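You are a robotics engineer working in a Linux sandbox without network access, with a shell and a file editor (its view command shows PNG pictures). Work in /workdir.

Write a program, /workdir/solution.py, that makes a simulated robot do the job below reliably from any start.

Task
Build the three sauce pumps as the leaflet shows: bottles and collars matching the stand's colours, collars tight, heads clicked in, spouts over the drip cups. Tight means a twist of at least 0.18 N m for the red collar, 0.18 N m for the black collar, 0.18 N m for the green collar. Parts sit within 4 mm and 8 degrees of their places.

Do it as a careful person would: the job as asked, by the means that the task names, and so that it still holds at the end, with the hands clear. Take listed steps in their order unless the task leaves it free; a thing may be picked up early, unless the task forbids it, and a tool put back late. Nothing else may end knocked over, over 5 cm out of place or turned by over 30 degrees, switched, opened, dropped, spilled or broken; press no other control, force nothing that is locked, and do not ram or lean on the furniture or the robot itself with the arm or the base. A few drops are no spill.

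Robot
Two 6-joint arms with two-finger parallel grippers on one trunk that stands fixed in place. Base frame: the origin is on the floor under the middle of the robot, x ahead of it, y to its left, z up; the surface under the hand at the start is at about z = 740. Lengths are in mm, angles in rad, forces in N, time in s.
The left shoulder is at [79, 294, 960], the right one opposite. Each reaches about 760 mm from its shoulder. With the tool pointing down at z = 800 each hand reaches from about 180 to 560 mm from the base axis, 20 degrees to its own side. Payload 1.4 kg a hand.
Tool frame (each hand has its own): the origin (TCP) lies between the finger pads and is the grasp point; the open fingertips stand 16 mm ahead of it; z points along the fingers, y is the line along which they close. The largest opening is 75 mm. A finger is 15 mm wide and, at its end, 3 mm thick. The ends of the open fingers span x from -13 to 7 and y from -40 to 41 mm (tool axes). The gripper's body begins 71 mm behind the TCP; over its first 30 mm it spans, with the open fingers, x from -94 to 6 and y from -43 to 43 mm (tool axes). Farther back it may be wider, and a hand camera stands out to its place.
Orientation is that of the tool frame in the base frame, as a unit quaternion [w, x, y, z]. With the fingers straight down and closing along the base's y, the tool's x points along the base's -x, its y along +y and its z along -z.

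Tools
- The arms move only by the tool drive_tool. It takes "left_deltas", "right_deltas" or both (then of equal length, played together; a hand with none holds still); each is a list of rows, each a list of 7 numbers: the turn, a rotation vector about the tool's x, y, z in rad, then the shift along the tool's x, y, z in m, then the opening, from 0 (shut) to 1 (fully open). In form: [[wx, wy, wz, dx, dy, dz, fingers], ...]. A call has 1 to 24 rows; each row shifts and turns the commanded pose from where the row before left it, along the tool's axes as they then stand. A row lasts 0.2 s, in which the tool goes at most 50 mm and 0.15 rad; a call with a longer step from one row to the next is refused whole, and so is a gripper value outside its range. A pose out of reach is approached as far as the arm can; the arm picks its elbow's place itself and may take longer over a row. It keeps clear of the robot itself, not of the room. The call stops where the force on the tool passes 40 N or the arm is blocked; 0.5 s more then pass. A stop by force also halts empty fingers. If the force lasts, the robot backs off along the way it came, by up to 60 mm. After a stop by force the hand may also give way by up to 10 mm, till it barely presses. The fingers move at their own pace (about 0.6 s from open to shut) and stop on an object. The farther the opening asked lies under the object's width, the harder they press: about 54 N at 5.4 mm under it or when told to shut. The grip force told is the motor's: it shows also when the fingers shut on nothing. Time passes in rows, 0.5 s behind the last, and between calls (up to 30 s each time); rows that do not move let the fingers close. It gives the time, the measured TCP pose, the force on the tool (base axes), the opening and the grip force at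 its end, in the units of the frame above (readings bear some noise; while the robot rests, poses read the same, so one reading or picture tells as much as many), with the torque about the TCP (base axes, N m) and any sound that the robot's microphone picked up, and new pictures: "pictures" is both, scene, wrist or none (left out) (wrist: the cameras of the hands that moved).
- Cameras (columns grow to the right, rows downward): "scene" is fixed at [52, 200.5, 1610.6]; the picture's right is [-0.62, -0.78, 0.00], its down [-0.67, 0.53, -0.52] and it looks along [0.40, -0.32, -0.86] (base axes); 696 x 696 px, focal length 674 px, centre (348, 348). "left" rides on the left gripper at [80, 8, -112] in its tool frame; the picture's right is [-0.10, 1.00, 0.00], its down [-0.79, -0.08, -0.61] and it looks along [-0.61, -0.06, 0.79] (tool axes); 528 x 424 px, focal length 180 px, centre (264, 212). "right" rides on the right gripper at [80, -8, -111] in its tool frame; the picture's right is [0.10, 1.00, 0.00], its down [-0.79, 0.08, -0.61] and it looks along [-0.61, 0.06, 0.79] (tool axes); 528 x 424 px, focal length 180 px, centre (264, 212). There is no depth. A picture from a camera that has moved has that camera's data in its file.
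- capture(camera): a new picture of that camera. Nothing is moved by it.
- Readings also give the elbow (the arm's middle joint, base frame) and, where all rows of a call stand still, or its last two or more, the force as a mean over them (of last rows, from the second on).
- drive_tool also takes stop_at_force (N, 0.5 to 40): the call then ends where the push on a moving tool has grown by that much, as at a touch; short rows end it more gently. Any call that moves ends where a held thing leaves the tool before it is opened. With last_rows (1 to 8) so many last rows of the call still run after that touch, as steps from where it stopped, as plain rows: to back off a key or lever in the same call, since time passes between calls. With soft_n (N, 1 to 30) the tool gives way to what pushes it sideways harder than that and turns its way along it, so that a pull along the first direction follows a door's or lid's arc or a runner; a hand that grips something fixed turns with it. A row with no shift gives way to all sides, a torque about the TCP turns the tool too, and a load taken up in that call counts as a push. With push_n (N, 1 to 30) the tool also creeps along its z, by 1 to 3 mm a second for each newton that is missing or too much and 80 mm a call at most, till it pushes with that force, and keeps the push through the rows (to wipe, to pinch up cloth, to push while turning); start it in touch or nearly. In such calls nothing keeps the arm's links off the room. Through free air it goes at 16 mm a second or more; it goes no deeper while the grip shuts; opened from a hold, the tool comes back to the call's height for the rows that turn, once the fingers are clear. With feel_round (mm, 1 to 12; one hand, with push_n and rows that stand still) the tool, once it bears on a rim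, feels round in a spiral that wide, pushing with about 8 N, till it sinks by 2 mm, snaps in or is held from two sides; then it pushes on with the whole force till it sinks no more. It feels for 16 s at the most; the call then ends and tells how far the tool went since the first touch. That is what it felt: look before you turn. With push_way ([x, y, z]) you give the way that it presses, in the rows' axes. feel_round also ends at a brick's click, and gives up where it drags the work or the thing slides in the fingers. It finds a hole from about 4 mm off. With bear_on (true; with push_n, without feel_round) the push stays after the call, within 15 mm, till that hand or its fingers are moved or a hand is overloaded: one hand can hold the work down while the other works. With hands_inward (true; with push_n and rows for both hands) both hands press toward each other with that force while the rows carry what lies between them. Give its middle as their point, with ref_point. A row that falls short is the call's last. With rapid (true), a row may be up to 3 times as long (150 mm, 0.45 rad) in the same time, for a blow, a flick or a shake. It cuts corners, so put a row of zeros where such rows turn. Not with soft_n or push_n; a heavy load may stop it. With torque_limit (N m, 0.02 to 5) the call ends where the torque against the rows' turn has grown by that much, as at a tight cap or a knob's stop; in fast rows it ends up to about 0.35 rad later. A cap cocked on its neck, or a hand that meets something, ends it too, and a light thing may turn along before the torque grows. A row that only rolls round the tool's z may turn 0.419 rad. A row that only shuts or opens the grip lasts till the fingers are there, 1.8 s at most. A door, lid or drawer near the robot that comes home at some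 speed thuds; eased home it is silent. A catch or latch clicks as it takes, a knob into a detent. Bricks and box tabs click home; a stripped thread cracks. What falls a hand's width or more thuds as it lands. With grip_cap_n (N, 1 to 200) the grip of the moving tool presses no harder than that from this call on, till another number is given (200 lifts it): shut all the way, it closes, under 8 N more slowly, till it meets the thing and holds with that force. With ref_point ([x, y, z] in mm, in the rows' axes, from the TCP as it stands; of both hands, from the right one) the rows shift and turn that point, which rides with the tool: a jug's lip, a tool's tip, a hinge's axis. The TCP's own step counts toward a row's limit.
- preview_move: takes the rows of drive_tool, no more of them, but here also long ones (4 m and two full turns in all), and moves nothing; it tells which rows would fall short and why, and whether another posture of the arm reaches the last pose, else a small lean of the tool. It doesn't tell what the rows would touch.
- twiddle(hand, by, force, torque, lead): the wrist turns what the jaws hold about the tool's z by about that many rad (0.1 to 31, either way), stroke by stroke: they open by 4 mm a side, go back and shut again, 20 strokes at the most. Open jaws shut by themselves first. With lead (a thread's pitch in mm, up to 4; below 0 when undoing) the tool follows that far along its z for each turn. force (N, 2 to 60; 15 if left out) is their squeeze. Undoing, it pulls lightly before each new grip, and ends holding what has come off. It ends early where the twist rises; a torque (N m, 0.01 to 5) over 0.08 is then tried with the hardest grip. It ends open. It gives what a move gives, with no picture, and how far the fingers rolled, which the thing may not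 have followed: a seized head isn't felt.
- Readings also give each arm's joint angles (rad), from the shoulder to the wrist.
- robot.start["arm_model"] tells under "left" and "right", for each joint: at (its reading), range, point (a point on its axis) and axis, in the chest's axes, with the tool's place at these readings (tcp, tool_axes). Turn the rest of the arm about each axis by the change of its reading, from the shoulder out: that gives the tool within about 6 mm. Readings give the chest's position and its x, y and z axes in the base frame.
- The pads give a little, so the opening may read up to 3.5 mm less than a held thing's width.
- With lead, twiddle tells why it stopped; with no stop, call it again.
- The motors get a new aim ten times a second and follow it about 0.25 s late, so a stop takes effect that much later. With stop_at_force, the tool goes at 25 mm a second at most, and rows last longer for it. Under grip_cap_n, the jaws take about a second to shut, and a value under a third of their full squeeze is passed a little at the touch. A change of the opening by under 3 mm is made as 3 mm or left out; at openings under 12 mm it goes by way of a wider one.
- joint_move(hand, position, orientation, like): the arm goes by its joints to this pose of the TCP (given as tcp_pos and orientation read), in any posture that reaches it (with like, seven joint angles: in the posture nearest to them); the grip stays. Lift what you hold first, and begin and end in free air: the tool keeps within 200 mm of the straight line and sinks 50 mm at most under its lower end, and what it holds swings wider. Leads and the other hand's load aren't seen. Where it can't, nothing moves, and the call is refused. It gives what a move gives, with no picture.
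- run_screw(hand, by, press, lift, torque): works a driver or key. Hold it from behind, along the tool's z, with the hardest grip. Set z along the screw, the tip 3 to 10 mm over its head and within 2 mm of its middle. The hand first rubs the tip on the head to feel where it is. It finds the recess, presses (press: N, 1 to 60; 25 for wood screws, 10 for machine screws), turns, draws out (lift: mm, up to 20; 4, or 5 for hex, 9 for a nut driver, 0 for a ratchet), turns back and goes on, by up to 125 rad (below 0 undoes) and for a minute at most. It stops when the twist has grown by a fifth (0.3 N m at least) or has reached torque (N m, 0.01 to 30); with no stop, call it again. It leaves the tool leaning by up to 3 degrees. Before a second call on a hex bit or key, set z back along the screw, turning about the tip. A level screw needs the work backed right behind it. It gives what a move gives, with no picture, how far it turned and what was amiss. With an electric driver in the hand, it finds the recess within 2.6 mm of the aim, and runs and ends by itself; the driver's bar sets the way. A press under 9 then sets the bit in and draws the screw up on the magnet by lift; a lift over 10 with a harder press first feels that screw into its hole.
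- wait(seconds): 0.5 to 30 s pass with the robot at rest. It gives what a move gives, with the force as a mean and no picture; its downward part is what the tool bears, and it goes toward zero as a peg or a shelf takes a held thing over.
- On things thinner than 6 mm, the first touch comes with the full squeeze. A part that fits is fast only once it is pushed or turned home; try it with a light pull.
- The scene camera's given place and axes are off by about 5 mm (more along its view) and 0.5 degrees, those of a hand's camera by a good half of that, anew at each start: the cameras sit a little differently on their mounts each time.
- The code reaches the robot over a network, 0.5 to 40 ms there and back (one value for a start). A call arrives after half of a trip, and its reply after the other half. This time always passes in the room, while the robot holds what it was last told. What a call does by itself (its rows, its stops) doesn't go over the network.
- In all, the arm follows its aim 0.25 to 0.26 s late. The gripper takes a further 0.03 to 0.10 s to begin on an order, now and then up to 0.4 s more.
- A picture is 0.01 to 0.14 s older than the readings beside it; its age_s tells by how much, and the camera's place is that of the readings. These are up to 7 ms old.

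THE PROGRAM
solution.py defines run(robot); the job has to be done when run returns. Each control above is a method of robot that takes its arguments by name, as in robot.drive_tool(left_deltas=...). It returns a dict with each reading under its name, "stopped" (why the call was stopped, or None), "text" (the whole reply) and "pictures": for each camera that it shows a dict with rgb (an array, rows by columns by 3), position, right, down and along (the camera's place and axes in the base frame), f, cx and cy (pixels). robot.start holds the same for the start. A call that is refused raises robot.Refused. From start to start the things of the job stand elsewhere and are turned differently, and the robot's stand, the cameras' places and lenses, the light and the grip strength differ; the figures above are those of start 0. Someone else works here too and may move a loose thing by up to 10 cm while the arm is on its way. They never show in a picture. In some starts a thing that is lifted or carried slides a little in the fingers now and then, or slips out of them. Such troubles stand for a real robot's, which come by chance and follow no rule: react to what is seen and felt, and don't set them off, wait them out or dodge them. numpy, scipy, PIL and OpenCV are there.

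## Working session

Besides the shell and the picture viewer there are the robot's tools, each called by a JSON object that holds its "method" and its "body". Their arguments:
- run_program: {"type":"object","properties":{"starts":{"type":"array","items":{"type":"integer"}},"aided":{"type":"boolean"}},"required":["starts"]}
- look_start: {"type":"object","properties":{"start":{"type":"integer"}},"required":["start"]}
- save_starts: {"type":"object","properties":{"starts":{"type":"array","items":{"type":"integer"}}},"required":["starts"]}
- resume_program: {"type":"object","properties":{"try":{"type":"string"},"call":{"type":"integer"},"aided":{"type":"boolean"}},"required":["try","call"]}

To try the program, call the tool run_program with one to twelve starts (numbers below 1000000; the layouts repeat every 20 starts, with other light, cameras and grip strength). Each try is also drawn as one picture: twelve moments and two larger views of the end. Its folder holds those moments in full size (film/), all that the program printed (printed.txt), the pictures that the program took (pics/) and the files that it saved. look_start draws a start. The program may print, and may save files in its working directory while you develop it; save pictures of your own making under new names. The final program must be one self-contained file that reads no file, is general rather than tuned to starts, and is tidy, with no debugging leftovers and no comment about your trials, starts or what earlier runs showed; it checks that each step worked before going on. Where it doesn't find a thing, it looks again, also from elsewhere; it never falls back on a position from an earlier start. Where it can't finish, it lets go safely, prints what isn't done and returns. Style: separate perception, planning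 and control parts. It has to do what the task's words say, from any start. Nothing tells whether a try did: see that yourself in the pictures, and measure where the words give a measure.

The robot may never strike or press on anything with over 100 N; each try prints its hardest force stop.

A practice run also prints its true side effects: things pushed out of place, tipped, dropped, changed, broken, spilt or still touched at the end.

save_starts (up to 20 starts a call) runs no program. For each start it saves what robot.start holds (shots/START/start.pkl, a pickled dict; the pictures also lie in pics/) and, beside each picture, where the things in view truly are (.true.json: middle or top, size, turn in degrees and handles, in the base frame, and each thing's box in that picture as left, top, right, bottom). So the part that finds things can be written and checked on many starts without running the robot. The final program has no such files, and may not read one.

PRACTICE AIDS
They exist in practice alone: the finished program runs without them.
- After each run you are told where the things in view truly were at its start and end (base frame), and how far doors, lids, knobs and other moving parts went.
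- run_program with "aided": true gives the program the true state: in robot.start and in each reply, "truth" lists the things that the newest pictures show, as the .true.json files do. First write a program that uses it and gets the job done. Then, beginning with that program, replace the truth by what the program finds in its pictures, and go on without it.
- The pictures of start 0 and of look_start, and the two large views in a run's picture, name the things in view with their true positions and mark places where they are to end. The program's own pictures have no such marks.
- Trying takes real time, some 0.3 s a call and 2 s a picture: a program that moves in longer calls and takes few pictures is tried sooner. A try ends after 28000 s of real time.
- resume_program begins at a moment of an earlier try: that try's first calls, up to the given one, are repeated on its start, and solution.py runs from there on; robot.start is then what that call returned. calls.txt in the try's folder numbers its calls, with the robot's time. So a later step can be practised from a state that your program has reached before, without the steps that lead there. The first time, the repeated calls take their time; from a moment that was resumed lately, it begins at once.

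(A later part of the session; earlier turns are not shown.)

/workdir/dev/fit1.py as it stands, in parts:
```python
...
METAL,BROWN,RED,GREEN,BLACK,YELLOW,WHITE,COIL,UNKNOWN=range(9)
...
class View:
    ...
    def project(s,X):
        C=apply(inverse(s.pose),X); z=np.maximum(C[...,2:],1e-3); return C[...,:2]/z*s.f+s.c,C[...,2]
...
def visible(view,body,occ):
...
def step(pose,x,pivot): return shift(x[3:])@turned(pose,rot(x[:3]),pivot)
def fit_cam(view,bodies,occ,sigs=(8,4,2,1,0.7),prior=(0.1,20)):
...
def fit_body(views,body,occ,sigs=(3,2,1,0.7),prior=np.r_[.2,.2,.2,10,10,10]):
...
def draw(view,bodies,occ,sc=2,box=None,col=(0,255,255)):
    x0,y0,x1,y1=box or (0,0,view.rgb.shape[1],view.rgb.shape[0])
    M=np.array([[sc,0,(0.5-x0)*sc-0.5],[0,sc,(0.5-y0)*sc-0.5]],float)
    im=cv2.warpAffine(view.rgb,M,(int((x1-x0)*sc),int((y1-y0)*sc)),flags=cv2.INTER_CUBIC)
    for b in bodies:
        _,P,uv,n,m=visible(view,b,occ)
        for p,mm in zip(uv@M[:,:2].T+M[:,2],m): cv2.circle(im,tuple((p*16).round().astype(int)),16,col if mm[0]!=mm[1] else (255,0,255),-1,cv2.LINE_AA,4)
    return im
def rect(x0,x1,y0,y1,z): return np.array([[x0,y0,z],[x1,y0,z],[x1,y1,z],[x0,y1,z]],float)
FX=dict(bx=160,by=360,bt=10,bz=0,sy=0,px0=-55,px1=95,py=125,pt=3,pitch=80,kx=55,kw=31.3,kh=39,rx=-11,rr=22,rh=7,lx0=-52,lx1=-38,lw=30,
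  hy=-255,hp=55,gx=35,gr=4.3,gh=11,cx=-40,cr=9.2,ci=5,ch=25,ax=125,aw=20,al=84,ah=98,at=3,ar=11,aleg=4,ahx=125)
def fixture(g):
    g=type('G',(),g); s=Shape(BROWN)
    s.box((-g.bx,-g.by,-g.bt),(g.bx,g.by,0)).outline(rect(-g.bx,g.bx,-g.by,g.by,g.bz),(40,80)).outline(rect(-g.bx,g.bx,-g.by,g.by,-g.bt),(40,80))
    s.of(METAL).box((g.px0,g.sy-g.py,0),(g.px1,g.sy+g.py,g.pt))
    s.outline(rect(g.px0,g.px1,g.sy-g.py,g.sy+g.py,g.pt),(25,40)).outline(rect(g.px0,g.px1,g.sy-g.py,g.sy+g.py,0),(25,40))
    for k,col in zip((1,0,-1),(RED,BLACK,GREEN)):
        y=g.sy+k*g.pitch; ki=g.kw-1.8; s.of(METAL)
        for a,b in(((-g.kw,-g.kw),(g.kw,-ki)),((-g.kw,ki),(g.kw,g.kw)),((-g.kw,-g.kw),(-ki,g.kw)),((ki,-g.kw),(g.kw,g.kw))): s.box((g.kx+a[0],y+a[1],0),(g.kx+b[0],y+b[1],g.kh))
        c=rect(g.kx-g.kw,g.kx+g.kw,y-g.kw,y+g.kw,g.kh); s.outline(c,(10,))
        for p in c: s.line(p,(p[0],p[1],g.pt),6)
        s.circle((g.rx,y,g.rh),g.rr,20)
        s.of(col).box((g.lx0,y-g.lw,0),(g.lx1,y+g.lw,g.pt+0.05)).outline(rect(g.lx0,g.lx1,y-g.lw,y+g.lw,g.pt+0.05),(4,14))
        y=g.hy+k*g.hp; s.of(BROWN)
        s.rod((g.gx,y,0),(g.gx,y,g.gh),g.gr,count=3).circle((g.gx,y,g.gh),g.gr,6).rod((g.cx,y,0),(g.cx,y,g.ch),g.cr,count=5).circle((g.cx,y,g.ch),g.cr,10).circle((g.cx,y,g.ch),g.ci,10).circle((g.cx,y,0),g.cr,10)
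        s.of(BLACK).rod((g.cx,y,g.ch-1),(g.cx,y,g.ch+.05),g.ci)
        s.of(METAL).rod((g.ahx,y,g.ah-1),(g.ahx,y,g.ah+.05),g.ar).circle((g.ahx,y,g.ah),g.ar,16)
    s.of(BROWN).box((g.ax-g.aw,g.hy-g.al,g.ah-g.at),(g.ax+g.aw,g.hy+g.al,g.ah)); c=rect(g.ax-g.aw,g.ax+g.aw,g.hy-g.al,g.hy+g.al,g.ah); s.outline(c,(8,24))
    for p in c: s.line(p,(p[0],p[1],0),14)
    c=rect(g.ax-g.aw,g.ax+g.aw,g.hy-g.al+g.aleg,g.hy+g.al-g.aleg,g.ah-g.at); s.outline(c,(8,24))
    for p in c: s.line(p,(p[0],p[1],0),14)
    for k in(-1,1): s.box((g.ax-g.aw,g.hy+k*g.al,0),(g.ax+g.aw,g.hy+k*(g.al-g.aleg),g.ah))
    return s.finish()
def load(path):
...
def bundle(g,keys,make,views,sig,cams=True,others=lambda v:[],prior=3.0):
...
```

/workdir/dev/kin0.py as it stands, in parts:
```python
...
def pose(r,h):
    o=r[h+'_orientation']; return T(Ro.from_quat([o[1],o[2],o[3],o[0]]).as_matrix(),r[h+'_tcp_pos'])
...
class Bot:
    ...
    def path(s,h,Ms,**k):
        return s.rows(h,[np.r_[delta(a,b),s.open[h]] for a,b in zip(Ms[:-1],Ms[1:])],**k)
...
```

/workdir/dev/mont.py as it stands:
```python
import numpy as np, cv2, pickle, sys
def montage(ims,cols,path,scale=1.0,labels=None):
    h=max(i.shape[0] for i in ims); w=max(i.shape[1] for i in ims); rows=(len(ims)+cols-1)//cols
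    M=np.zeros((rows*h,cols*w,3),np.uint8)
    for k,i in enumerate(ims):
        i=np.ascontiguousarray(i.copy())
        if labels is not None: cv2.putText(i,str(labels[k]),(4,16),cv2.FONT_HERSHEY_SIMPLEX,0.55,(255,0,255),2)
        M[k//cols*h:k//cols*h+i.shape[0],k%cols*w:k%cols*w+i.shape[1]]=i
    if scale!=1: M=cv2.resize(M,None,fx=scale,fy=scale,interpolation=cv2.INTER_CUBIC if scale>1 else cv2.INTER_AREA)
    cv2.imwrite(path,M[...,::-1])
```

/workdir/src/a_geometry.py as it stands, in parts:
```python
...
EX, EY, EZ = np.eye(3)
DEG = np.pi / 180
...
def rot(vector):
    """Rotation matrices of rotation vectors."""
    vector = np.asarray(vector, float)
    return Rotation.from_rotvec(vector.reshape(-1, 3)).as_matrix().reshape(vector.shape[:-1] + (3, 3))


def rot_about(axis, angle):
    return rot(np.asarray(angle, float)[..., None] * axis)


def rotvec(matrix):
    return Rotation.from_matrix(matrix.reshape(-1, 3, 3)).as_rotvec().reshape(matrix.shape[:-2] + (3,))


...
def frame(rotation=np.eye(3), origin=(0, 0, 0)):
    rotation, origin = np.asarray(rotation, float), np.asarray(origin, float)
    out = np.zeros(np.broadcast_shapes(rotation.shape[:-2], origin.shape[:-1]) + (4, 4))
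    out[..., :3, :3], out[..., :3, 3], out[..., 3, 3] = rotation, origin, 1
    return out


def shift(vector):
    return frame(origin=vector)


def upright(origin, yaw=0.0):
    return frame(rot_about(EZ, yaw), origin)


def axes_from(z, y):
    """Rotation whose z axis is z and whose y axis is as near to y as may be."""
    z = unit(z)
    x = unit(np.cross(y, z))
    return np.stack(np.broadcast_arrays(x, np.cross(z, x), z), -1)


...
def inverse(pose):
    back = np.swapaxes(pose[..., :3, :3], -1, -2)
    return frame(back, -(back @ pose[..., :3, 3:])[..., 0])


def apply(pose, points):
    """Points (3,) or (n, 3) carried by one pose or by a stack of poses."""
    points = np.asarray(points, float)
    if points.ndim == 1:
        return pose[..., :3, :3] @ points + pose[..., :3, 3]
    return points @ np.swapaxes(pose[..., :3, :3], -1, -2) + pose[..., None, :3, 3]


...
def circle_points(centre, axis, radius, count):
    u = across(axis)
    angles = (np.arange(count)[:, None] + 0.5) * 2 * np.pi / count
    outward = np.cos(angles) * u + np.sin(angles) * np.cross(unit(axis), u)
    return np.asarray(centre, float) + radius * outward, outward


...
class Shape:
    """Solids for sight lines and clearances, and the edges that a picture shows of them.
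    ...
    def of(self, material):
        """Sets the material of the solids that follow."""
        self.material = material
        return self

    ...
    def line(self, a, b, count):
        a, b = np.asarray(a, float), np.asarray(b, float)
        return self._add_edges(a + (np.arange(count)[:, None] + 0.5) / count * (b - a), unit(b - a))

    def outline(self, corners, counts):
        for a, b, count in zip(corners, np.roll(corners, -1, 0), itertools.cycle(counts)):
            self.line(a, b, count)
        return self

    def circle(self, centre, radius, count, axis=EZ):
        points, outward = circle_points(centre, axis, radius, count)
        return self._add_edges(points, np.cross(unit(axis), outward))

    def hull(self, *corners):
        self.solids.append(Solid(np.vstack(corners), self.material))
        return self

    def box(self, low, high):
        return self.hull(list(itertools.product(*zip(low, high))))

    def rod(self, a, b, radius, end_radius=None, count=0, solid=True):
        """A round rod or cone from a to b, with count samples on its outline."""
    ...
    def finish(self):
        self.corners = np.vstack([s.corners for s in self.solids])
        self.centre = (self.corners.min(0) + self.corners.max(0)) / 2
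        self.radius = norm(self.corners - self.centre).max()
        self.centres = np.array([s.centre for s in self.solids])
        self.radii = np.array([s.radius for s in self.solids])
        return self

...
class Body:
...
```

View /tmp/a.png

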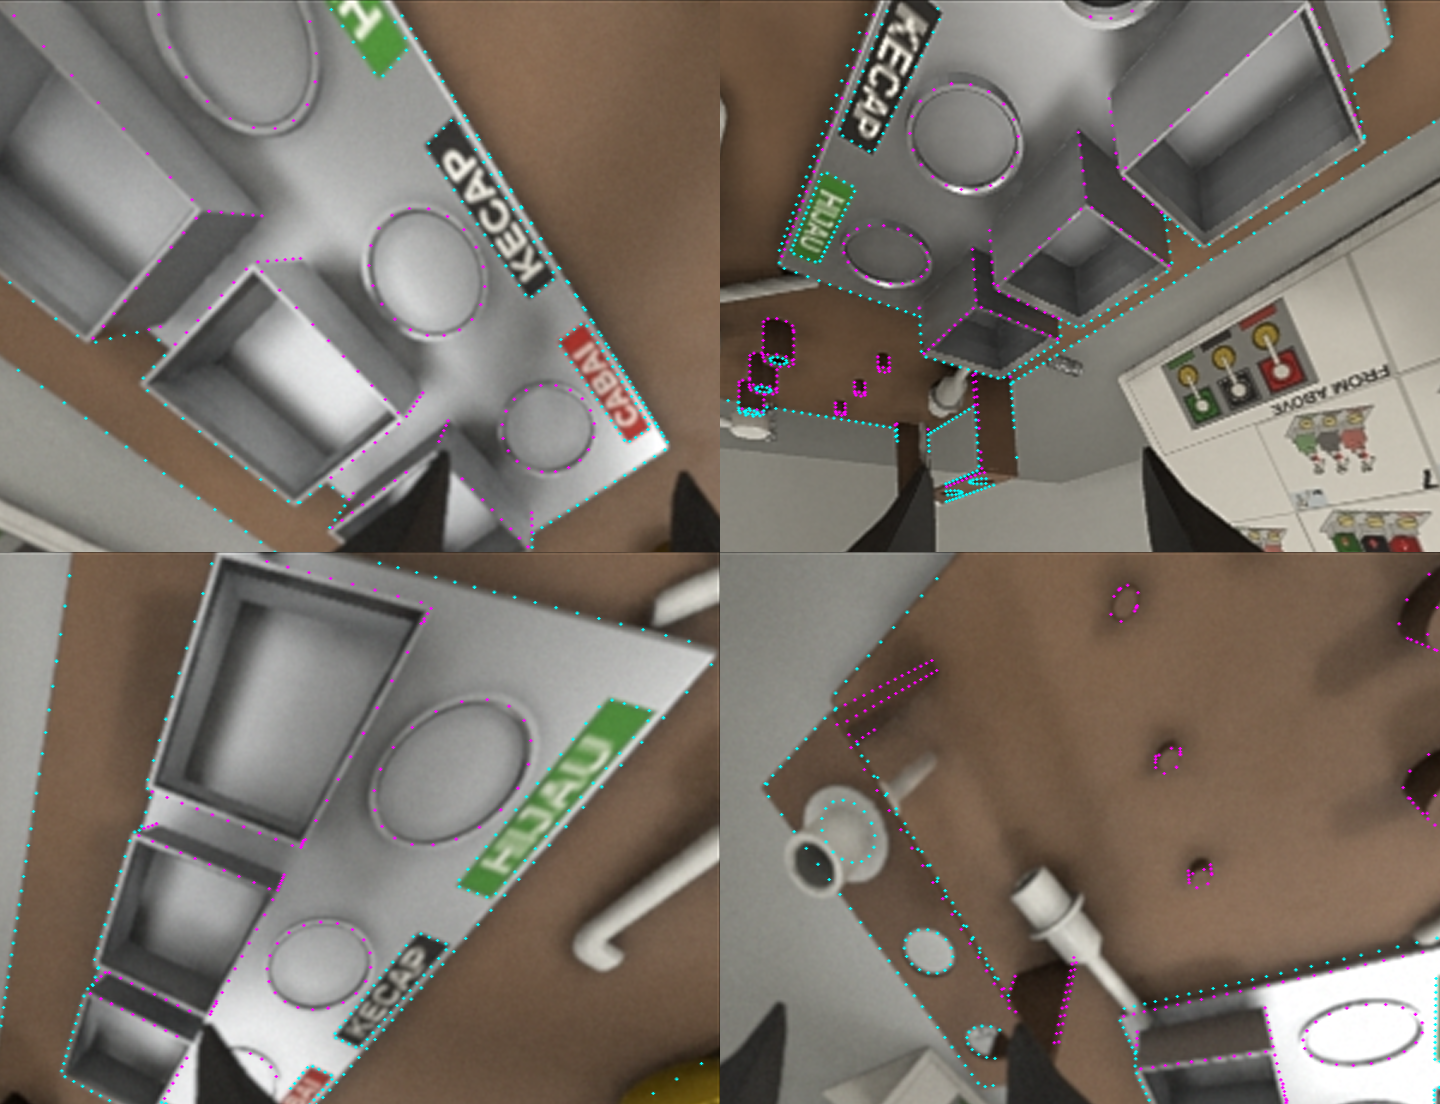

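```bash
cd /workdir; python3 - <<'E'
s=open('dev/fit1.py').read()
s=s.replace("s.of(METAL).box((g.px0,g.sy-g.py,0),(g.px1,g.sy+g.py,g.pt))","s.box((g.px0,g.sy-g.py,0),(g.px1,g.sy+g.py,g.pt-.1)).of(METAL).box((g.px0,g.sy-g.py,g.pt-.2),(g.px1,g.sy+g.py,g.pt))")
s=s.replace(".outline(rect(g.px0,g.px1,g.sy-g.py,g.sy+g.py,0),(25,40))","").replace("(g.lx0,y-g.lw,0)","(g.lx0,y-g.lw,g.pt-.2)")
s=s.replace("pt=3,","pt=6,").replace("kh=39","kh=42").replace("rh=7,","rh=10,").replace("kw=31.3","kw=31.8")
s+='''
def sq(h,c,z): return np.array([(a*(h-c*i),b*(h-c*(1-i)),z) for a in(1,-1) for b in(1,-1) for i in(0,1)])
CUP=dict(r0=19,r1=22,h=20,ri=20.5)
def cup(g):
    g=type('G',(),g); return Shape(YELLOW).rod((0,0,0),(0,0,g.h),g.r0,g.r1,5).circle((0,0,g.h),g.r1,36).circle((0,0,0),g.r0,28).finish()
COL=dict(r=21,h=16,ri=11.5,z0=0)
def collar(g,m):
    g=type('G',(),g); s=Shape(m).rod((0,0,0),(0,0,g.h),g.r,count=4).circle((0,0,g.h),g.r,36).circle((0,0,g.z0),g.r,28).circle((0,0,g.h),g.ri,16)
    return s.of(BLACK if m!=BLACK else BROWN).rod((0,0,g.h-1),(0,0,g.h+.05),g.ri).finish()
BOT=dict(w=27.5,c=4,h1=76,h2=87,rn=16,h=104,ri=11,z0=0)
def bottle(g,m):
    g=type('G',(),g); s=Shape(m).hull(sq(g.w,g.c*.6,0),sq(g.w,g.c*.6,g.h1),circle_points((0,0,g.h2),EZ,g.rn,8)[0]); k=g.w-g.c
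    for a,b in((1,1),(1,-1),(-1,-1),(-1,1)): s.rod((a*k,b*k,4),(a*k,b*k,g.h1-3),g.c,count=12,solid=False)
    for z in(g.z0,g.h1):
        for a in(1,-1): s.line((-k,a*g.w,z),(k,a*g.w,z),8).line((a*g.w,-k,z),(a*g.w,k,z),8)
    s.rod((0,0,g.h2),(0,0,g.h),g.rn,count=5).circle((0,0,g.h),g.rn,24).circle((0,0,g.h),g.ri,20)
    return s.of(BLACK).rod((0,0,g.h-1),(0,0,g.h+.05),g.ri).finish()
TUB=dict(rd=4,z1=58,z2=68,rb=10,z3=94,z4=97,rf=16,rs=10,h=120,ri=7.5,z0=0)
def tube(g):
    g=type('G',(),g); Z=lambda z:(0,0,z); s=Shape(WHITE).rod(Z(g.z0),Z(g.z1),g.rd,count=14).circle(Z(g.z0),g.rd,8).rod(Z(g.z1),Z(g.z2),g.rd,g.rb,3).rod(Z(g.z2),Z(g.z3),g.rb,count=8)
    s.rod(Z(g.z3),Z(g.z4),g.rf).circle(Z(g.z3),g.rf,24).circle(Z(g.z4),g.rf,24).rod(Z(g.z4),Z(g.h),g.rs,count=7).circle(Z(g.h),g.rs,20).circle(Z(g.h),g.ri,14)
    return s.of(BLACK).rod(Z(g.h-1),Z(g.h+.05),g.ri).finish()
HED=dict(rs=4.5,z1=28,rk=14,h=45,zs=37,rp=4,xs=66,xe=68,ze=23,zb=37,z0=0,rt=13)
def head(g):
    g=type('G',(),g); Z=lambda z:(0,0,z); s=Shape(WHITE).rod(Z(g.z0),Z(g.z1),g.rs,count=8).circle(Z(g.z0),g.rs,8).rod(Z(g.z1),Z(g.h),g.rk,count=5).circle(Z(g.z1),g.rk,24).circle(Z(g.h),g.rt,24)
    a,b,c=np.array([(0,0,g.zs),(g.xs,0,g.zb),(g.xe,0,g.ze)],float)
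    s.rod(a,b+2*EX,g.rp).rod(a+.25*(b-a),a+.93*(b-a),g.rp,count=14,solid=False).rod(b,c,g.rp).rod(b+.3*(c-b),c,g.rp,count=3,solid=False).circle(c,g.rp,8,c-b)
    return s.finish()
SPR=dict(r=7,h=36,z0=0)
def spring(g):
    g=type('G',(),g); return Shape(COIL).rod((0,0,g.z0),(0,0,g.h),g.r,count=10).circle((0,0,g.z0),g.r,10).circle((0,0,g.h),g.r,10).finish()
MAT=dict(red=RED,black=BLACK,green=GREEN)
def truth(s):
    import json; th={}
    for c in ['scene','left','right']:
        for t in json.load(open(f'/workdir/shots/{s}/pics/000_{c}.true.json'))['things']: th[(t['name'],tuple(t['centre']))]=t
    return list(th.values())
def uprights(things):
    out=[]
    for t in things:
        if t['tilt']: continue
        n=t['name'].split(); P=upright(np.array(t['centre'])-[0,0,t['size'][2]/2],t['yaw']*DEG)
        S=cup(CUP) if n[1:]==['cup'] else collar(COL,MAT[n[0]]) if n[1:]==['collar'] else bottle(BOT,MAT[n[0]]) if n[1:]==['bottle'] else None
        if S: b=Body(S,P); b.name=t['name']; out.append(b)
    return out
'''
open('dev/fit1.py','w').write(s)
E
cat > /tmp/t.py <<'E'
import sys; sys.path.insert(0,'/workdir/dev')
from fit1 import *
_,offs,sp=pickle.load(open('/workdir/dev/g2.pkl','rb')); g=dict(FX); SV=[]
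for s in range(20):
    v=View(pickle.load(open(f'/workdir/shots/{s}/start.pkl','rb'))['pictures']['scene']); v.cam='scene'; v.pose=sp[s]; v.poses=[shift((490+offs[s][0],-190+offs[s][1],750))]; v.th=uprights(truth(s)); SV.append(v)
keys=[k for k in g if k not in('pitch','bt','bz','at','aleg','cr')]
V=[v for v in load('/workdir/runs/003_start0/log.pkl') if v.cam!='scene']
for v in V: v.th=SV[0].th; v.poses=SV[0].poses
for rep in range(2):
    F=Body(fixture(g),shift((490,-190,750))); ok=[]
    for v in V:
        v.pose=v.pose0; r=fit_cam(v,[F],[F]+v.th,sigs=(16,12,8,6,4,2,1,0.7))
        if r[1]>0.55: ok.append(v)
    print(len(ok))
    for sig in(1.5,1,1,0.7,0.7):
        r=bundle(g,keys,fixture,SV+ok,sig,others=lambda v:v.th)
    print(r,g)
pickle.dump((g,offs,[v.pose for v in SV]),open('/workdir/dev/g3.pkl','wb'))
F=Body(fixture(g),shift((490,-190,750)))
for b in SV[0].th:
    p=b.pose.copy(); r=fit_body(ok+[SV[0]],b,[F]+SV[0].th); print(b.name,np.array(r),b.pose[:3,3]-p[:3,3],rotvec(b.pose[:3,:3]@p[:3,:3].T)/DEG)
for v in SV:
    Fv=Body(F.shape,v.poses[0]); d=[]
    for b in v.th:
        p=b.pose.copy(); r=fit_body([v],b,[Fv]+v.th,prior=np.r_[.001,.001,.001,5,5,.01]); 
        if r[1]>0.5: d.append(b.pose[:2,3]-p[:2,3])
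    print(len(d),np.mean(d,0),np.std(d,0),end=' | ')
E
time python3 /tmp/t.py 2>&1 | sed 's/np.float64//g' | tail -28
```

```text
21
(0.499, 0.329) {'bx': 159.17, 'by': 359.17, 'bt': 10, 'bz': 0, 'sy': -0.26, 'px0': -55.42, 'px1': 94.59, 'py': 124.7, 'pt': 8.39, 'pitch': 80, 'kx': 55.14, 'kw': 31.88, 'kh': 44.87, 'rx': -11.2, 'rr': 22.02, 'rh': 11.54, 'lx0': -51.97, 'lx1': -37.99, 'lw': 29.67, 'hy': -255.43, 'hp': 55.1, 'gx': 35.26, 'gr': 4.39, 'gh': 13.56, 'cx': -40.01, 'cr': 9.2, 'ci': 5.05, 'ch': 26.73, 'ax': 125.0, 'aw': 19.8, 'al': 84.41, 'ah': 100.5, 'at': 3, 'ar': 10.84, 'aleg': 4, 'ahx': 124.34}
29
(0.497, 0.33) {'bx': 159.19, 'by': 359.19, 'bt': 10, 'bz': 0, 'sy': -0.25, 'px0': -55.43, 'px1': 94.63, 'py': 124.73, 'pt': 8.37, 'pitch': 80, 'kx': 55.15, 'kw': 31.85, 'kh': 44.83, 'rx': -11.22, 'rr': 21.99, 'rh': 11.39, 'lx0': -51.99, 'lx1': -38.0, 'lw': 29.68, 'hy': -255.47, 'hp': 55.09, 'gx': 35.25, 'gr': 4.35, 'gh': 13.38, 'cx': -40.04, 'cr': 9.2, 'ci': 5.04, 'ch': 26.73, 'ax': 124.97, 'aw': 19.8, 'al': 84.39, 'ah': 100.54, 'at': 3, 'ar': 10.84, 'aleg': 4, 'ahx': 124.29}
red bottle [1548.      0.36    0.54] [-0.24 -0.06  1.3 ] [ 0.27 -0.46  0.66]
black bottle [1607.      0.34    0.53] [0.34 0.42 1.12] [ 0.52 -0.75 -1.08]
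drip cup [777.     0.58   0.43] [ 0.18 -0.16  1.61] [ 1.45 -2.63 -0.02]
green bottle [1560.      0.35    0.5 ] [ 1.58 -1.23  1.55] [-0.44 -1.39 -2.14]
drip cup [819.     0.58   0.49] [ 0.07 -0.14  0.89] [ 1.68 -0.83 -0.  ]
red collar [807.     0.51   0.58] [ 0.04 -1.11  0.19] [-4.56 -0.6   0.03]
black collar [1087.      0.35    0.59] [-0.09 -0.52 -1.64] [-4.36 -1.56 -0.02]
5 [ 0.05 -0.03] [0.42 0.33] | 2 [0.81 1.31] [1.1  1.74] | 2 [-0.41  2.28] [0.12 1.23] | 7 [ 0.52 -0.1 ] [0.66 0.53] | 3 [0.13 0.63] [0.8  0.42] | 4 [ 0.2  -0.43] [0.25 0.24] | 4 [ 0.46 -0.58] [0.1  0.14] | 4 [ 0.1  -0.41] [0.11 0.13] | 3 [-0.26  0.62] [0.21 0.14] | 5 [-0.02 -0.01] [0.38 0.38] | 3 [0.52 1.05] [0.15 0.45] | 7 [0.6  0.32] [0.39 0.55] | 4 [0.08 1.15] [0.11 0.48] | 1 [-0.64 -0.43] [0. 0.] | 6 [0.1  0.88] [0.58 0.8 ] | 6 [0.3  1.48] [0.7  1.27] | 7 [0.07 0.02] [0.98 0.58] | 6 [ 0.33 -0.29] [0.63 0.22] | 3 [-0.61  0.77] [0.55 0.74] | 5 [0.11 1.12] [0.37 1.24] | 
real	0m15.684s
user	0m16.974s
sys	0m0.379s
```

```bash
cd /workdir; cat > /tmp/t.py <<'E'
import sys; sys.path.insert(0,'/workdir/dev')
from fit1 import *
g,offs,sp=pickle.load(open('/workdir/dev/g3.pkl','rb')); th=uprights(truth(0))
V=[v for v in load('/workdir/runs/003_start0/log.pkl') if v.cam!='scene']
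F=Body(fixture(g),shift((490,-190,748.7)))
kin0.LO-=0.3; kin0.HI+=0.3
for i,v in enumerate(V):
    best=None
    for rv in[(0,0,0),(4,0,0),(4,4,0),(4,-4,0),(0,4,3),(0,-4,-3)]:
        v.pose=v.pose0@frame(rot(np.array(rv)*DEG)); r=fit_cam(v,[F],[F]+th,sigs=(10,6,4,2,1,0.7))
        if best is None or r[1]>best[0][1]: best=(r,v.pose)
    r,v.pose=best; h=v.cam; rd=v.rec['read']; Tr=kin0.pose(rd,h); Tt=v.pose@inverse(v.pose0)@Tr; q=kin0.ik(h,Tr); qt=kin0.ik(h,Tt)
    print(h[0],r[0],round(r[1],2),'q',q,'dq',(qt-q)/DEG if qt is not None else None,'dp',np.round(Tt[:3,3]-Tr[:3,3],1),'F',rd[h+'_wrist_force'])
E
time python3 /tmp/t.py 2>&1 | sed 's/np.float64//g' | sort -s -k1,1
```

```text
l 490 0.68 q [0.32 0.28 1.54 1.32 1.57 0.31] dq [ 0.54 -1.35  1.33 -0.13  1.05  0.46] dp [-5.2  1.6  1.4] F [-1.1, -0.2, 0.0]
l 165 0.68 q [-0.46 -0.04  1.71  1.47  1.57 -0.11] dq [-1.44  0.23 -1.63  1.59  0.4  -1.74] dp [-4.2  6.7  6.3] F [2.6, 1.0, 1.1]
l 207 0.76 q [ 0.5   0.94  0.8   1.05  1.62 -1.07] dq [ 0.28 -0.73  1.19 -0.47  0.86 -0.08] dp [-1.6  0.7  1.4] F [3.1, -2.5, 0.5]
l 524 0.64 q [0.41 0.79 1.08 1.27 1.57 0.05] dq [ 0.25 -0.98  1.6  -0.7   1.06 -0.03] dp [-2.3  2.4  0.4] F [8.1, -3.4, -0.4]
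l 440 0.59 q [0.43 0.78 1.39 0.98 1.57 0.08] dq [-0.05 -0.63  1.01 -0.31  1.02 -0.06] dp [-1.3  4.3  0.5] F [5.9, -2.4, -0.8]
l 414 0.46 q [0.5  0.62 1.76 0.76 1.57 0.14] dq [ 0.21 -0.65  0.89 -0.04  1.06  0.07] dp [-2.5  3.4  0.9] F [4.9, -4.1, -2.2]
l 360 0.47 q [ 0.64  0.54  1.89  0.72  1.57 -1.1 ] dq [-0.6  -0.25 -0.09  0.26  0.69 -0.6 ] dp [3.6 4.5 2.3] F [2.5, -2.1, -1.8]
l 352 0.54 q [0.73 0.85 1.34 0.94 1.57 0.03] dq [-0.19 -0.52  0.91 -0.15  1.1  -0.23] dp [0.7 5.7 0.4] F [0.9, -0.9, 0.3]
l 422 0.69 q [0.84 1.08 0.51 1.21 1.59 0.05] dq [ 0.16 -2.73  5.85 -2.89  1.18 -0.29] dp [-1.4  4.8 -2.6] F [-6.6, 6.9, -0.2]
l 403 0.66 q [0.85 0.99 0.76 0.61 1.62 0.05] dq [-0.06 -1.06  3.01 -1.03  1.02 -0.36] dp [-0.8  6.8 -6.6] F [9.9, -10.7, 1.3]
l 396 0.65 q [0.85 1.   0.74 0.62 1.62 0.05] dq [ 0.03 -1.49  3.66 -1.49  1.13 -0.41] dp [-1.3  6.5 -5.3] F [-4.5, 4.9, -1.7]
l 403 0.65 q [0.85 0.99 0.76 0.61 1.62 0.05] dq [ 0.11 -1.31  3.31 -1.24  1.12 -0.39] dp [-2.1  5.9 -5.5] F [4.5, -4.9, 0.6]
r 363 0.58 q [-0.48  0.09  1.77  1.28  1.58 -0.48] dq [ 0.6   3.07 -1.25  2.41 -1.71  1.24] dp [-0.   9.6 -6.7] F [-0.4, -0.1, 0.0]
r 405 0.56 q [-1.05  0.26  1.36  1.49  1.57 -0.18] dq [ 1.24  1.05  1.27  2.09 -2.41  2.03] dp [ 6.6 18.1 -7.9] F [-2.6, 3.9, -3.4]
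r 403 0.7 q [0.31 0.88 0.9  1.41 1.52 0.14] dq [-1.1   5.87 -8.33  6.81 -0.34 -0.57] dp [ 0.3 -7.8 -5.9] F [-13.2, -4.8, -6.5]
r 327 0.66 q [0.32 0.7  1.38 1.19 1.57 0.15] dq [-1.67  4.66 -5.42  5.35 -0.58 -0.95] dp [ 1.4 -9.5 -4.5] F [7.7, 2.5, -1.4]
r 333 0.72 q [0.29 0.93 0.99 1.21 1.57 0.12] dq [-1.11  5.99 -8.77  7.41 -0.51 -0.7 ] dp [-0.7 -8.1 -6.6] F [-9.2, -2.2, 0.0]
r 349 0.63 q [0.34 0.64 1.58 0.93 1.57 0.16] dq [-1.81  4.57 -5.26  5.29 -0.46 -1.18] dp [  2.2 -10.9  -6. ] F [5.4, 1.7, -1.5]
r 233 0.74 q [ 0.48  1.08  0.67  1.36  1.57 -0.39] dq [ -1.59   8.43 -10.02  10.12  -0.45  -1.06] dp [-12.7 -20.2 -21. ] F [-11.3, -5.5, -2.3]
r 310 0.73 q [0.05 0.77 1.23 1.18 1.58 0.92] dq [-0.87  5.12 -6.78  6.46 -0.67 -0.22] dp [-1.8 -4.5 -5.8] F [5.7, -0.9, 0.8]
r 462 0.66 q [0.32 0.46 1.6  0.67 1.7  0.3 ] dq [-1.49  4.68 -4.57  4.86 -1.12 -1.14] dp [  0.5  -9.3 -15.1] F [4.1, 1.7, 0.1]
r 325 0.71 q [0.18 0.46 1.71 0.45 1.57 1.57] dq [-0.89  4.91 -5.1   5.49 -0.84 -0.73] dp [  1.2  -5.1 -20. ] F [3.8, 1.8, 0.3]
r 264 0.63 q [ 0.38  0.5   1.64  0.48  1.67 -1.38] dq [-1.51  4.66 -4.83  5.14 -1.11 -1.01] dp [  3.4  -9.5 -19.8] F [-4.5, -2.8, -0.9]
r 138 0.52 q [-0.36  0.82  0.96  0.85  1.48  0.88] dq [  0.08   7.08 -10.62   8.73  -0.95   0.82] dp [  0.9   3.8 -16.1] F [-11.2, 3.5, -2.7]
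r 374 0.56 q [-0.21  0.77  1.04  0.81  1.55 -1.07] dq [-0.05  6.25 -9.01  7.61 -1.09  0.58] dp [  0.8   2.8 -17.6] F [-7.0, 1.3, -3.0]
r 378 0.71 q [-0.35  0.81  1.09  1.24  1.58 -0.18] dq [ 0.25  5.18 -7.07  6.33 -1.52  0.71] dp [ 0.2  7.2 -5.9] F [5.5, -0.8, 0.4]
r 288 0.7 q [-0.41  0.87  1.08  1.18  1.58 -0.23] dq [ 0.44  5.32 -7.73  6.99 -1.38  0.98] dp [ 0.4  8.5 -4.9] F [8.3, -3.4, 0.0]
r 292 0.67 q [-0.48  0.8   1.24  1.11  1.57 -0.3 ] dq [ 0.44  5.01 -6.6   6.27 -1.57  1.16] dp [ 1.5  8.9 -6.2] F [6.9, -2.8, -0.3]
r 192 0.5 q [-0.57  0.75  1.3   1.09  1.57  0.64] dq [ 0.83  4.4  -5.41  5.65 -1.52  1.23] dp [ 2.7 11.4 -5.7] F [-5.1, 3.1, -1.4]
r 243 0.48 q [-0.4   0.67  1.45  1.02  1.58 -1.27] dq [ 0.36  4.48 -5.41  5.5  -1.97  1.1 ] dp [ 0.7  9.  -9. ] F [-1.0, 0.9, -0.8]
r 348 0.6 q [-0.24  0.55  1.73  0.85  1.57 -0.24] dq [ 0.11  4.86 -5.55  5.47 -1.28  0.62] dp [ 1.1  4.7 -5.8] F [6.3, -1.3, -2.1]
r 222 0.48 q [-0.38  0.46  1.87  0.81  1.57  1.19] dq [ 0.43  4.14 -4.11  4.77 -1.45  0.92] dp [-0.2  7.6 -6. ] F [6.7, -2.3, -1.9]
r 201 0.64 q [-0.14  0.39  1.98  0.77  1.57 -1.7 ] dq [-0.05  4.49 -4.42  4.56 -1.2   0.63] dp [-0.9  3.3 -9.4] F [-0.3, -0.3, -1.0]
r 386 0.52 q [0.07 0.54 1.85 0.76 1.57 0.07] dq [-1.11  4.47 -5.05  5.15 -0.79 -0.48] dp [-0.  -4.3 -4.7] F [-6.4, -0.9, 2.0]
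r 295 0.51 q [-0.04  0.42  2.03  0.69  1.58  1.36] dq [-0.66  4.39 -4.21  4.56 -1.07 -0.38] dp [-2.  -0.6 -7.2] F [5.9, 0.5, -1.4]
r 164 0.67 q [ 0.21  0.44  2.    0.7   1.57 -1.17] dq [-1.39  4.34 -4.31  4.51 -0.73 -0.66] dp [-0.6 -6.1 -7.9] F [-2.0, -0.9, 0.8]
r 317 0.45 q [0.32 0.45 2.04 0.66 1.57 0.31] dq [-1.96  4.19 -3.9   4.47 -0.41 -1.39] dp [ -0.3 -10.2  -5.4] F [-1.3, -0.8, 1.4]
r 127 0.54 q [0.85 0.71 1.6  0.84 1.57 0.16] dq [-2.48  3.62 -3.13  4.82 -0.07 -2.09] dp [  5.4 -19.5  -8. ] F [-3.9, -4.0, 0.5]
r 172 0.65 q [0.81 1.02 1.02 1.1  1.57 0.11] dq [-2.31  4.86 -5.91  6.12 -0.04 -1.81] dp [  7.1 -20.  -10.3] F [-6.2, -5.6, 0.5]
r 387 0.62 q [-0.33  0.12  1.62  1.4   1.58 -0.34] dq [ 0.11  3.06 -1.22  2.34 -1.48  0.78] dp [-1.3  6.2 -6.8] F [5.5, -2.5, 2.9]
real	0m8.746s
user	0m8.733s
sys	0m0.202s
```

```bash
cd /workdir; cat >> /tmp/t.py <<'E'
    v.Tr=Tr; v.Tt=Tt; v.q=q; v.r=r
pickle.dump([(v.cam,v.q,v.Tr,v.Tt,v.r,v.rec['read']) for v in V],open('/tmp/err0.pkl','wb'))
E
python3 /tmp/t.py >/dev/null; cat > /tmp/t2.py <<'E'
import sys; sys.path.insert(0,'/workdir/dev')
from fit1 import *
from scipy.optimize import least_squares
D=pickle.load(open('/tmp/err0.pkl','rb'))
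def grav(h,q):
    # rough gravity torques on the joints
    a1=q[1];a2=q[1]+q[2]-.24;a3=q[1]+q[2]+q[3]
    def U(q):
        a1=q[1];a2=q[1]+q[2]-.24;a3=q[1]+q[2]+q[3]; T=kin0.fk(h,q); c=apply(T,(-44,0,-110))[2]
        z1=264*np.cos(a1); z2=z1+252*np.cos(a2); z3=z2+74*np.cos(a3)
        return 9.81e-3*(1.47*z1*.5+0.98*(z1+z2)/2+0.47*(z2+z3)/2+0.4*z3+0.6*c)
    return -np.array([(U(q+1e-4*e)-U(q))/1e-4 for e in np.eye(6)])
for h in('right','left'):
  S=[d for d in D if d[0]==h]
  G=[grav(h,d[1]) for d in S]
  for name,use in[('offs',[0]),('offs+tool',[0,1]),('offs+tool+grav',[0,1,2]),('offs+tool+base',[0,1,3]),('offs+tool+scale',[0,1,4]),('all',[0,1,2,3]),('all+sc',[0,1,2,3,4]),('tool+base',[1,3]),('tool+base+grav',[1,2,3])]:
    def res(x,pr=True):
        p=np.zeros((5,6)); p[use]=x.reshape(-1,6); out=[]
        for d,g in zip(S,G):
            T=kin0.fk(h,d[1]+(p[0]+p[2]*g+p[4]*(d[1]-[0,.6,1.4,1,1.57,0]))*DEG)@frame(rot(p[1,:3]*DEG),p[1,3:]); T=step(T,np.r_[p[3,:3]*DEG,p[3,3:]],np.array([60,-300*kin0.SIGN[h],960.]))
            E=inverse(T)@d[3]; out.append(np.r_[rotvec(E[:3,:3])/DEG*3,E[:3,3]])
        return np.r_[np.ravel(out),x*0.1] if pr else np.array(out)
    r=least_squares(res,np.zeros(6*len(use)),loss='soft_l1'); e=res(r.x,False)
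    print(h,name,np.median(np.abs(e),0)*1.48,'|',*np.round(r.x.reshape(-1,6),1))
E
python3 /tmp/t2.py
```

```text
right offs [1.43 1.1  0.59 6.61 8.64 3.36] | [-0.8  4.3 -4.7  5.1 -1.1 -0.3]
right offs+tool [1.25 1.18 0.51 5.35 7.87 2.16] | [-0.6  3.5 -5.1  6.3 -1.2 -0.4] [ 0.1 -0.1  0.4 -3.4 -1.   7.1]
right offs+tool+grav [1.15 0.68 0.48 5.11 7.58 2.17] | [-0.6  4.7 -6.2  6.3 -1.2 -0.4] [ 0.1 -0.1  0.3 -3.  -0.9  7.3] [  0.   -0.1   0.2   0.5 -10.2   0. ]
right offs+tool+base [0.47 0.76 0.53 0.78 0.99 0.79] | [-0.2  1.  -0.   5.1 -1.3 -0.2] [ 0.1 -0.2  0.3 -0.4 -0.6  2.1] [-0.3 -1.3 -0.2 19.  -1.2 -9.8]
right offs+tool+scale [1.87 0.98 3.78 2.7  1.93 2.02] | [-0.6  3.7 -5.9  6.9 -1.2 -0.1] [ 0.1 -0.   0.1 -1.1 -0.4  9. ] [-2.6 -0.3  0.3 -0.6 -1.2 -0.3]
right all [0.35 0.63 0.54 0.86 0.86 0.47] | [-0.2 -0.2  0.3  5.3 -1.3 -0.2] [ 0.1 -0.2  0.3 -0.7 -0.6  5.6] [ 0.   0.1 -0.1  0.7  2.4  0. ] [-0.3 -1.2 -0.2 19.7 -1.6 -8.4]
right all+sc [0.32 0.52 0.31 0.97 0.87 0.4 ] | [-0.2  0.5 -0.3  5.4 -1.2 -0.2] [ 0.  -0.2  0.3 -0.6 -0.6  6.5] [ 0.  -0.   0.1  0.4  0.5  0. ] [-0.2 -1.2 -0.2 20.3 -1.5 -8.6] [ 0.1  0.7 -0.  -0.4 -0.6 -0.1]
right tool+base [7.96 3.98 0.44 4.73 8.9  3.45] | [-1.2  1.6  0.3  4.   0.1 -7.4] [-0.6  2.9 -0.3  7.8  0.5  1.9]
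right tool+base+grav [1.71 2.68 0.48 1.28 1.44 2.29] | [-0.9  0.7  0.4 -0.2 -0.2  8.2] [-0.   0.1  0.9  0.4  8.1 -0. ] [-0.1 -1.  -0.2 20.8  0.3 13.3]
left offs [0.48 2.06 0.8  2.82 1.61 1.44] | [ 0.  -0.   0.1  0.6  1.  -0.2]
left offs+tool [0.33 0.66 0.81 0.46 1.42 0.44] | [ 0.1  0.9 -0.4  0.   0.7 -0.5] [-0.4 -0.3 -0.4  3.6  1.2 -5.1]
left offs+tool+grav [0.25 0.37 0.79 0.61 1.65 0.42] | [ 0.1  0.1  0.2  0.   0.7 -0.6] [-0.3 -0.2 -0.4  3.1  1.3 -3.3] [-0.   0.  -0.1  0.6 -1.1  0. ]
left offs+tool+base [0.15 0.72 0.42 0.6  1.83 0.8 ] | [-0.1  1.6 -0.6 -0.2  0.3 -1.1] [-0.3 -0.1 -0.8  1.9  2.6 -5.8] [ 0.1 -0.7  0.1 -4.2 -1.2  0.2]
left offs+tool+scale [0.26 0.55 0.8  0.64 1.34 0.44] | [ 0.2  0.5 -0.5  0.4  0.7 -0.6] [-0.4 -0.2 -0.5  3.4  1.5 -2.3] [-0.1  0.2 -0.2 -0.7  1.5 -0.1]
left all [0.24 0.45 0.4  0.55 1.45 0.64] | [-0.1  2.3 -0.7 -0.4  0.4 -1.1] [-0.3 -0.2 -0.8  2.6  2.5 -3.1] [-0.  -0.  -0.   0.8  3.1  0. ] [ 0.1 -0.6  0.1 -5.1 -1.7  4.3]
left all+sc [0.13 0.37 0.4  0.56 1.28 0.6 ] | [ 0.1  1.  -1.3 -0.1  0.3 -1.3] [-0.2 -0.  -1.   1.8  3.1 -2.1] [-0.   0.1 -0.   0.6  2.1  0. ] [ 0.2 -0.8 -0.1 -7.7 -0.9  3.8] [-0.6 -1.3  0.1 -0.1 -3.3  0. ]
left tool+base [0.55 1.02 0.36 0.57 1.51 0.83] | [-0.4 -0.1  0.2  2.1  2.9 -5.8] [ 0.7 -0.1  0.1 -1.4 -1.5 -3. ]
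left tool+base+grav [0.2  0.42 0.39 0.59 1.89 0.98] | [-0.5 -0.1  0.2  1.4  3.3 -3.2] [ 0.   0.1 -0.   0.4 -2.4  0. ] [ 0.3 -0.5  0.1 -2.  -0.6 -1. ]
```

```bash
cd /workdir; cat > /tmp/t.py <<'E'
import sys; sys.path.insert(0,'/workdir/dev')
from fit1 import *
g,offs,sp=pickle.load(open('/workdir/dev/g3.pkl','rb')); SV=[]
for k in('pt','kh','rh','gh','ch','ah'): g[k]-=1.5
g['bz']=-1; g['bt']=10
for s in range(20):
    v=View(pickle.load(open(f'/workdir/shots/{s}/start.pkl','rb'))['pictures']['scene']); v.cam='scene'; v.pose=shift((0,0,-1.5))@sp[s]; v.poses=[shift((490+offs[s][0],-190+offs[s][1],750))]; v.th=uprights(truth(s)); SV.append(v)
V=[v for v in load('/workdir/runs/003_start0/log.pkl') if v.cam!='scene']
D=pickle.load(open('/tmp/err0.pkl','rb'))
for v,d in zip(V,D): v.pose=d[3]@inverse(d[2])@v.pose0; v.th=SV[0].th; v.poses=SV[0].poses
ok=[v for i,v in enumerate(V) if i!=6]
keys=[k for k in g if k not in('pitch','ch','at','aleg','cr','bz')]
for sig in(1,1,0.7,0.7): r=bundle(g,keys,fixture,SV+ok,sig,others=lambda v:v.th)
print(r,g)
F=Body(fixture(g),shift((490,-190,750)))
pickle.dump((g,[v.pose for v in V],[v.pose for v in SV]),open('/workdir/dev/g4.pkl','wb'))
def lying(c,az,tilt,L):
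    z=np.array([np.cos(az*DEG)*np.sin(tilt*DEG),np.sin(az*DEG)*np.sin(tilt*DEG),np.cos(tilt*DEG)]); return frame(axes_from(z,EZ),np.array(c)-z*L/2)
def hp(c,zaz,xaz):
    z=np.array([np.cos(zaz*DEG),np.sin(zaz*DEG),0]);x=np.array([np.cos(xaz*DEG),np.sin(xaz*DEG),0]); R=np.c_[x,np.cross(z,x),z]; return frame(R,np.array(c)-R@(29,0,22.5))
sets=dict(tube=(TUB,tube,[shift((615,-500,756)),lying((410,-356,762),-121,82,120),lying((582,-368,765),-77,87,120)],('z0',)),
 head=(HED,head,[hp((377,-428,760),92,182),hp((383,-271,760),-5,85),frame(rot_about(EZ,np.pi),(450,-500,750))],('z0',)),
 cup=(CUP,cup,[b.pose for b in SV[0].th if 'cup' in b.name],('h','ri')),
 collar=(COL,lambda g:collar(g,RED),[b.pose for b in SV[0].th if 'red collar' in b.name],('h',)),
 bottle=(BOT,lambda g:bottle(g,RED),[b.pose for b in SV[0].th if 'red bottle' in b.name],('h',)),
 spring=(SPR,spring,[shift((471,-542,750))],('h',)))
ims=[]
for name,(p,mk,poses,fixed) in sets.items():
    for v in ok: v.poses=poses
    oth=[F]+[b for b in SV[0].th if not any(b.pose is q for q in poses)]
    for P in poses:
        b=Body(mk(p),P); fit_body(ok,b,oth+[b],sigs=(5,3,2)); P[:]=b.pose
    for sig in(3,2,2,1.5,1,1,.7,.7): r=bundle(p,[k for k in p if k not in fixed],mk,ok,sig,cams=False,others=lambda v:oth)
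    print(name,r,p); S=mk(p)
    for P in poses: print('   ',P[:3,3],apply(P,S.centre),P[:3,2])
    b=Body(S,poses[min(1,len(poses)-1)]); sz=[(v.f*S.radius/v.project(b.middle)[1] if len(visible(v,b,oth+[b])[0])>0.45*len(S.edges) else 0) for v in ok]
    for i in np.argsort(sz)[::-1][:2]:
        c=ok[i].project(b.middle)[0]; w=sz[i]*1.3; ims.append(draw(ok[i],[b],oth+[b],180/w,(*(c-w),*(c+w))))
montage(ims,4,'/tmp/a.png')
E
time python3 /tmp/t.py 2>&1 | sed 's/np.float64//g' | tail -28 | cut -c1-700
```

```text
(0.485, 0.327) {'bx': 159.18, 'by': 359.19, 'bt': 7.14, 'bz': -1, 'sy': 0.06, 'px0': -55.2, 'px1': 94.65, 'py': 124.61, 'pt': 7.58, 'pitch': 80, 'kx': 55.38, 'kw': 31.81, 'kh': 43.84, 'rx': -10.95, 'rr': 21.96, 'rh': 10.51, 'lx0': -51.67, 'lx1': -37.72, 'lw': 29.66, 'hy': -254.98, 'hp': 54.98, 'gx': 35.44, 'gr': 4.31, 'gh': 12.35, 'cx': -39.58, 'cr': 9.2, 'ci': 5.01, 'ch': 25.23, 'ax': 125.15, 'aw': 19.76, 'al': 84.29, 'ah': 99.49, 'at': 3, 'ar': 10.91, 'aleg': 4, 'ahx': 124.49}
tube (0.554, 0.384) {'rd': 4.1, 'z1': 58.03, 'z2': 66.85, 'rb': 10.73, 'z3': 92.58, 'z4': 94.68, 'rf': 16.36, 'rs': 10.76, 'h': 118.8, 'ri': 7.22, 'z0': 0}
    [ 614.73 -499.98  757.37] [ 614.72 -499.89  816.79] [-0.  0.  1.]
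    [ 455.07 -319.59  754.26] [ 409.52 -357.02  761.65] [-0.77 -0.63  0.12]
    [ 569.69 -311.17  763.39] [ 582.78 -369.1   765.24] [ 0.22 -0.97  0.03]
head (0.582, 0.402) {'rs': 5.0, 'z1': 26.99, 'rk': 13.88, 'h': 44.16, 'zs': 38.14, 'rp': 4.25, 'xs': 66.14, 'xe': 67.04, 'ze': 23.35, 'zb': 36.35, 'z0': 0, 'rt': 13.69}
    [ 406.17 -449.03  763.55] [ 377.15 -427.78  759.49] [-0.03  1.    0.01]
    [ 357.52 -297.95  763.67] [ 382.33 -271.87  759.82] [ 1.  -0.1  0. ]
    [ 449.62 -501.77  750.93] [ 420.96 -500.66  773.01] [0.   0.04 1.  ]
cup (0.611, 0.4) {'r0': 17.29, 'r1': 22.51, 'h': 20, 'ri': 20.5}
    [469.22  10.02 750.08] [469.07   9.85 760.08] [-0.01 -0.02  1.  ]
    [365.41  25.93 749.64] [365.26  25.78 759.64] [-0.01 -0.02  1.  ]
collar (0.626, 0.379) {'r': 20.26, 'h': 16, 'ri': 10.8, 'z0': 1.89}
    [359.18 130.6  749.42] [359.11 130.78 757.44] [-0.01  0.02  1.  ]
bottle (0.44, 0.434) {'w': 26.89, 'c': 4.23, 'h1': 80.47, 'h2': 87.0, 'rn': 16.2, 'h': 104, 'ri': 10.75, 'z0': 2.67}
    [503.78 114.22 750.02] [503.61 114.02 802.05] [-0. -0.  1.]
spring (0.238, 0.515) {'r': 4.93, 'h': 36, 'z0': -0.0}
    [ 468.73 -539.48  746.05] [ 471.28 -539.56  763.87] [ 0.14 -0.    0.99]
real	0m14.415s
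user	0m14.409s
sys	0m0.443s
```

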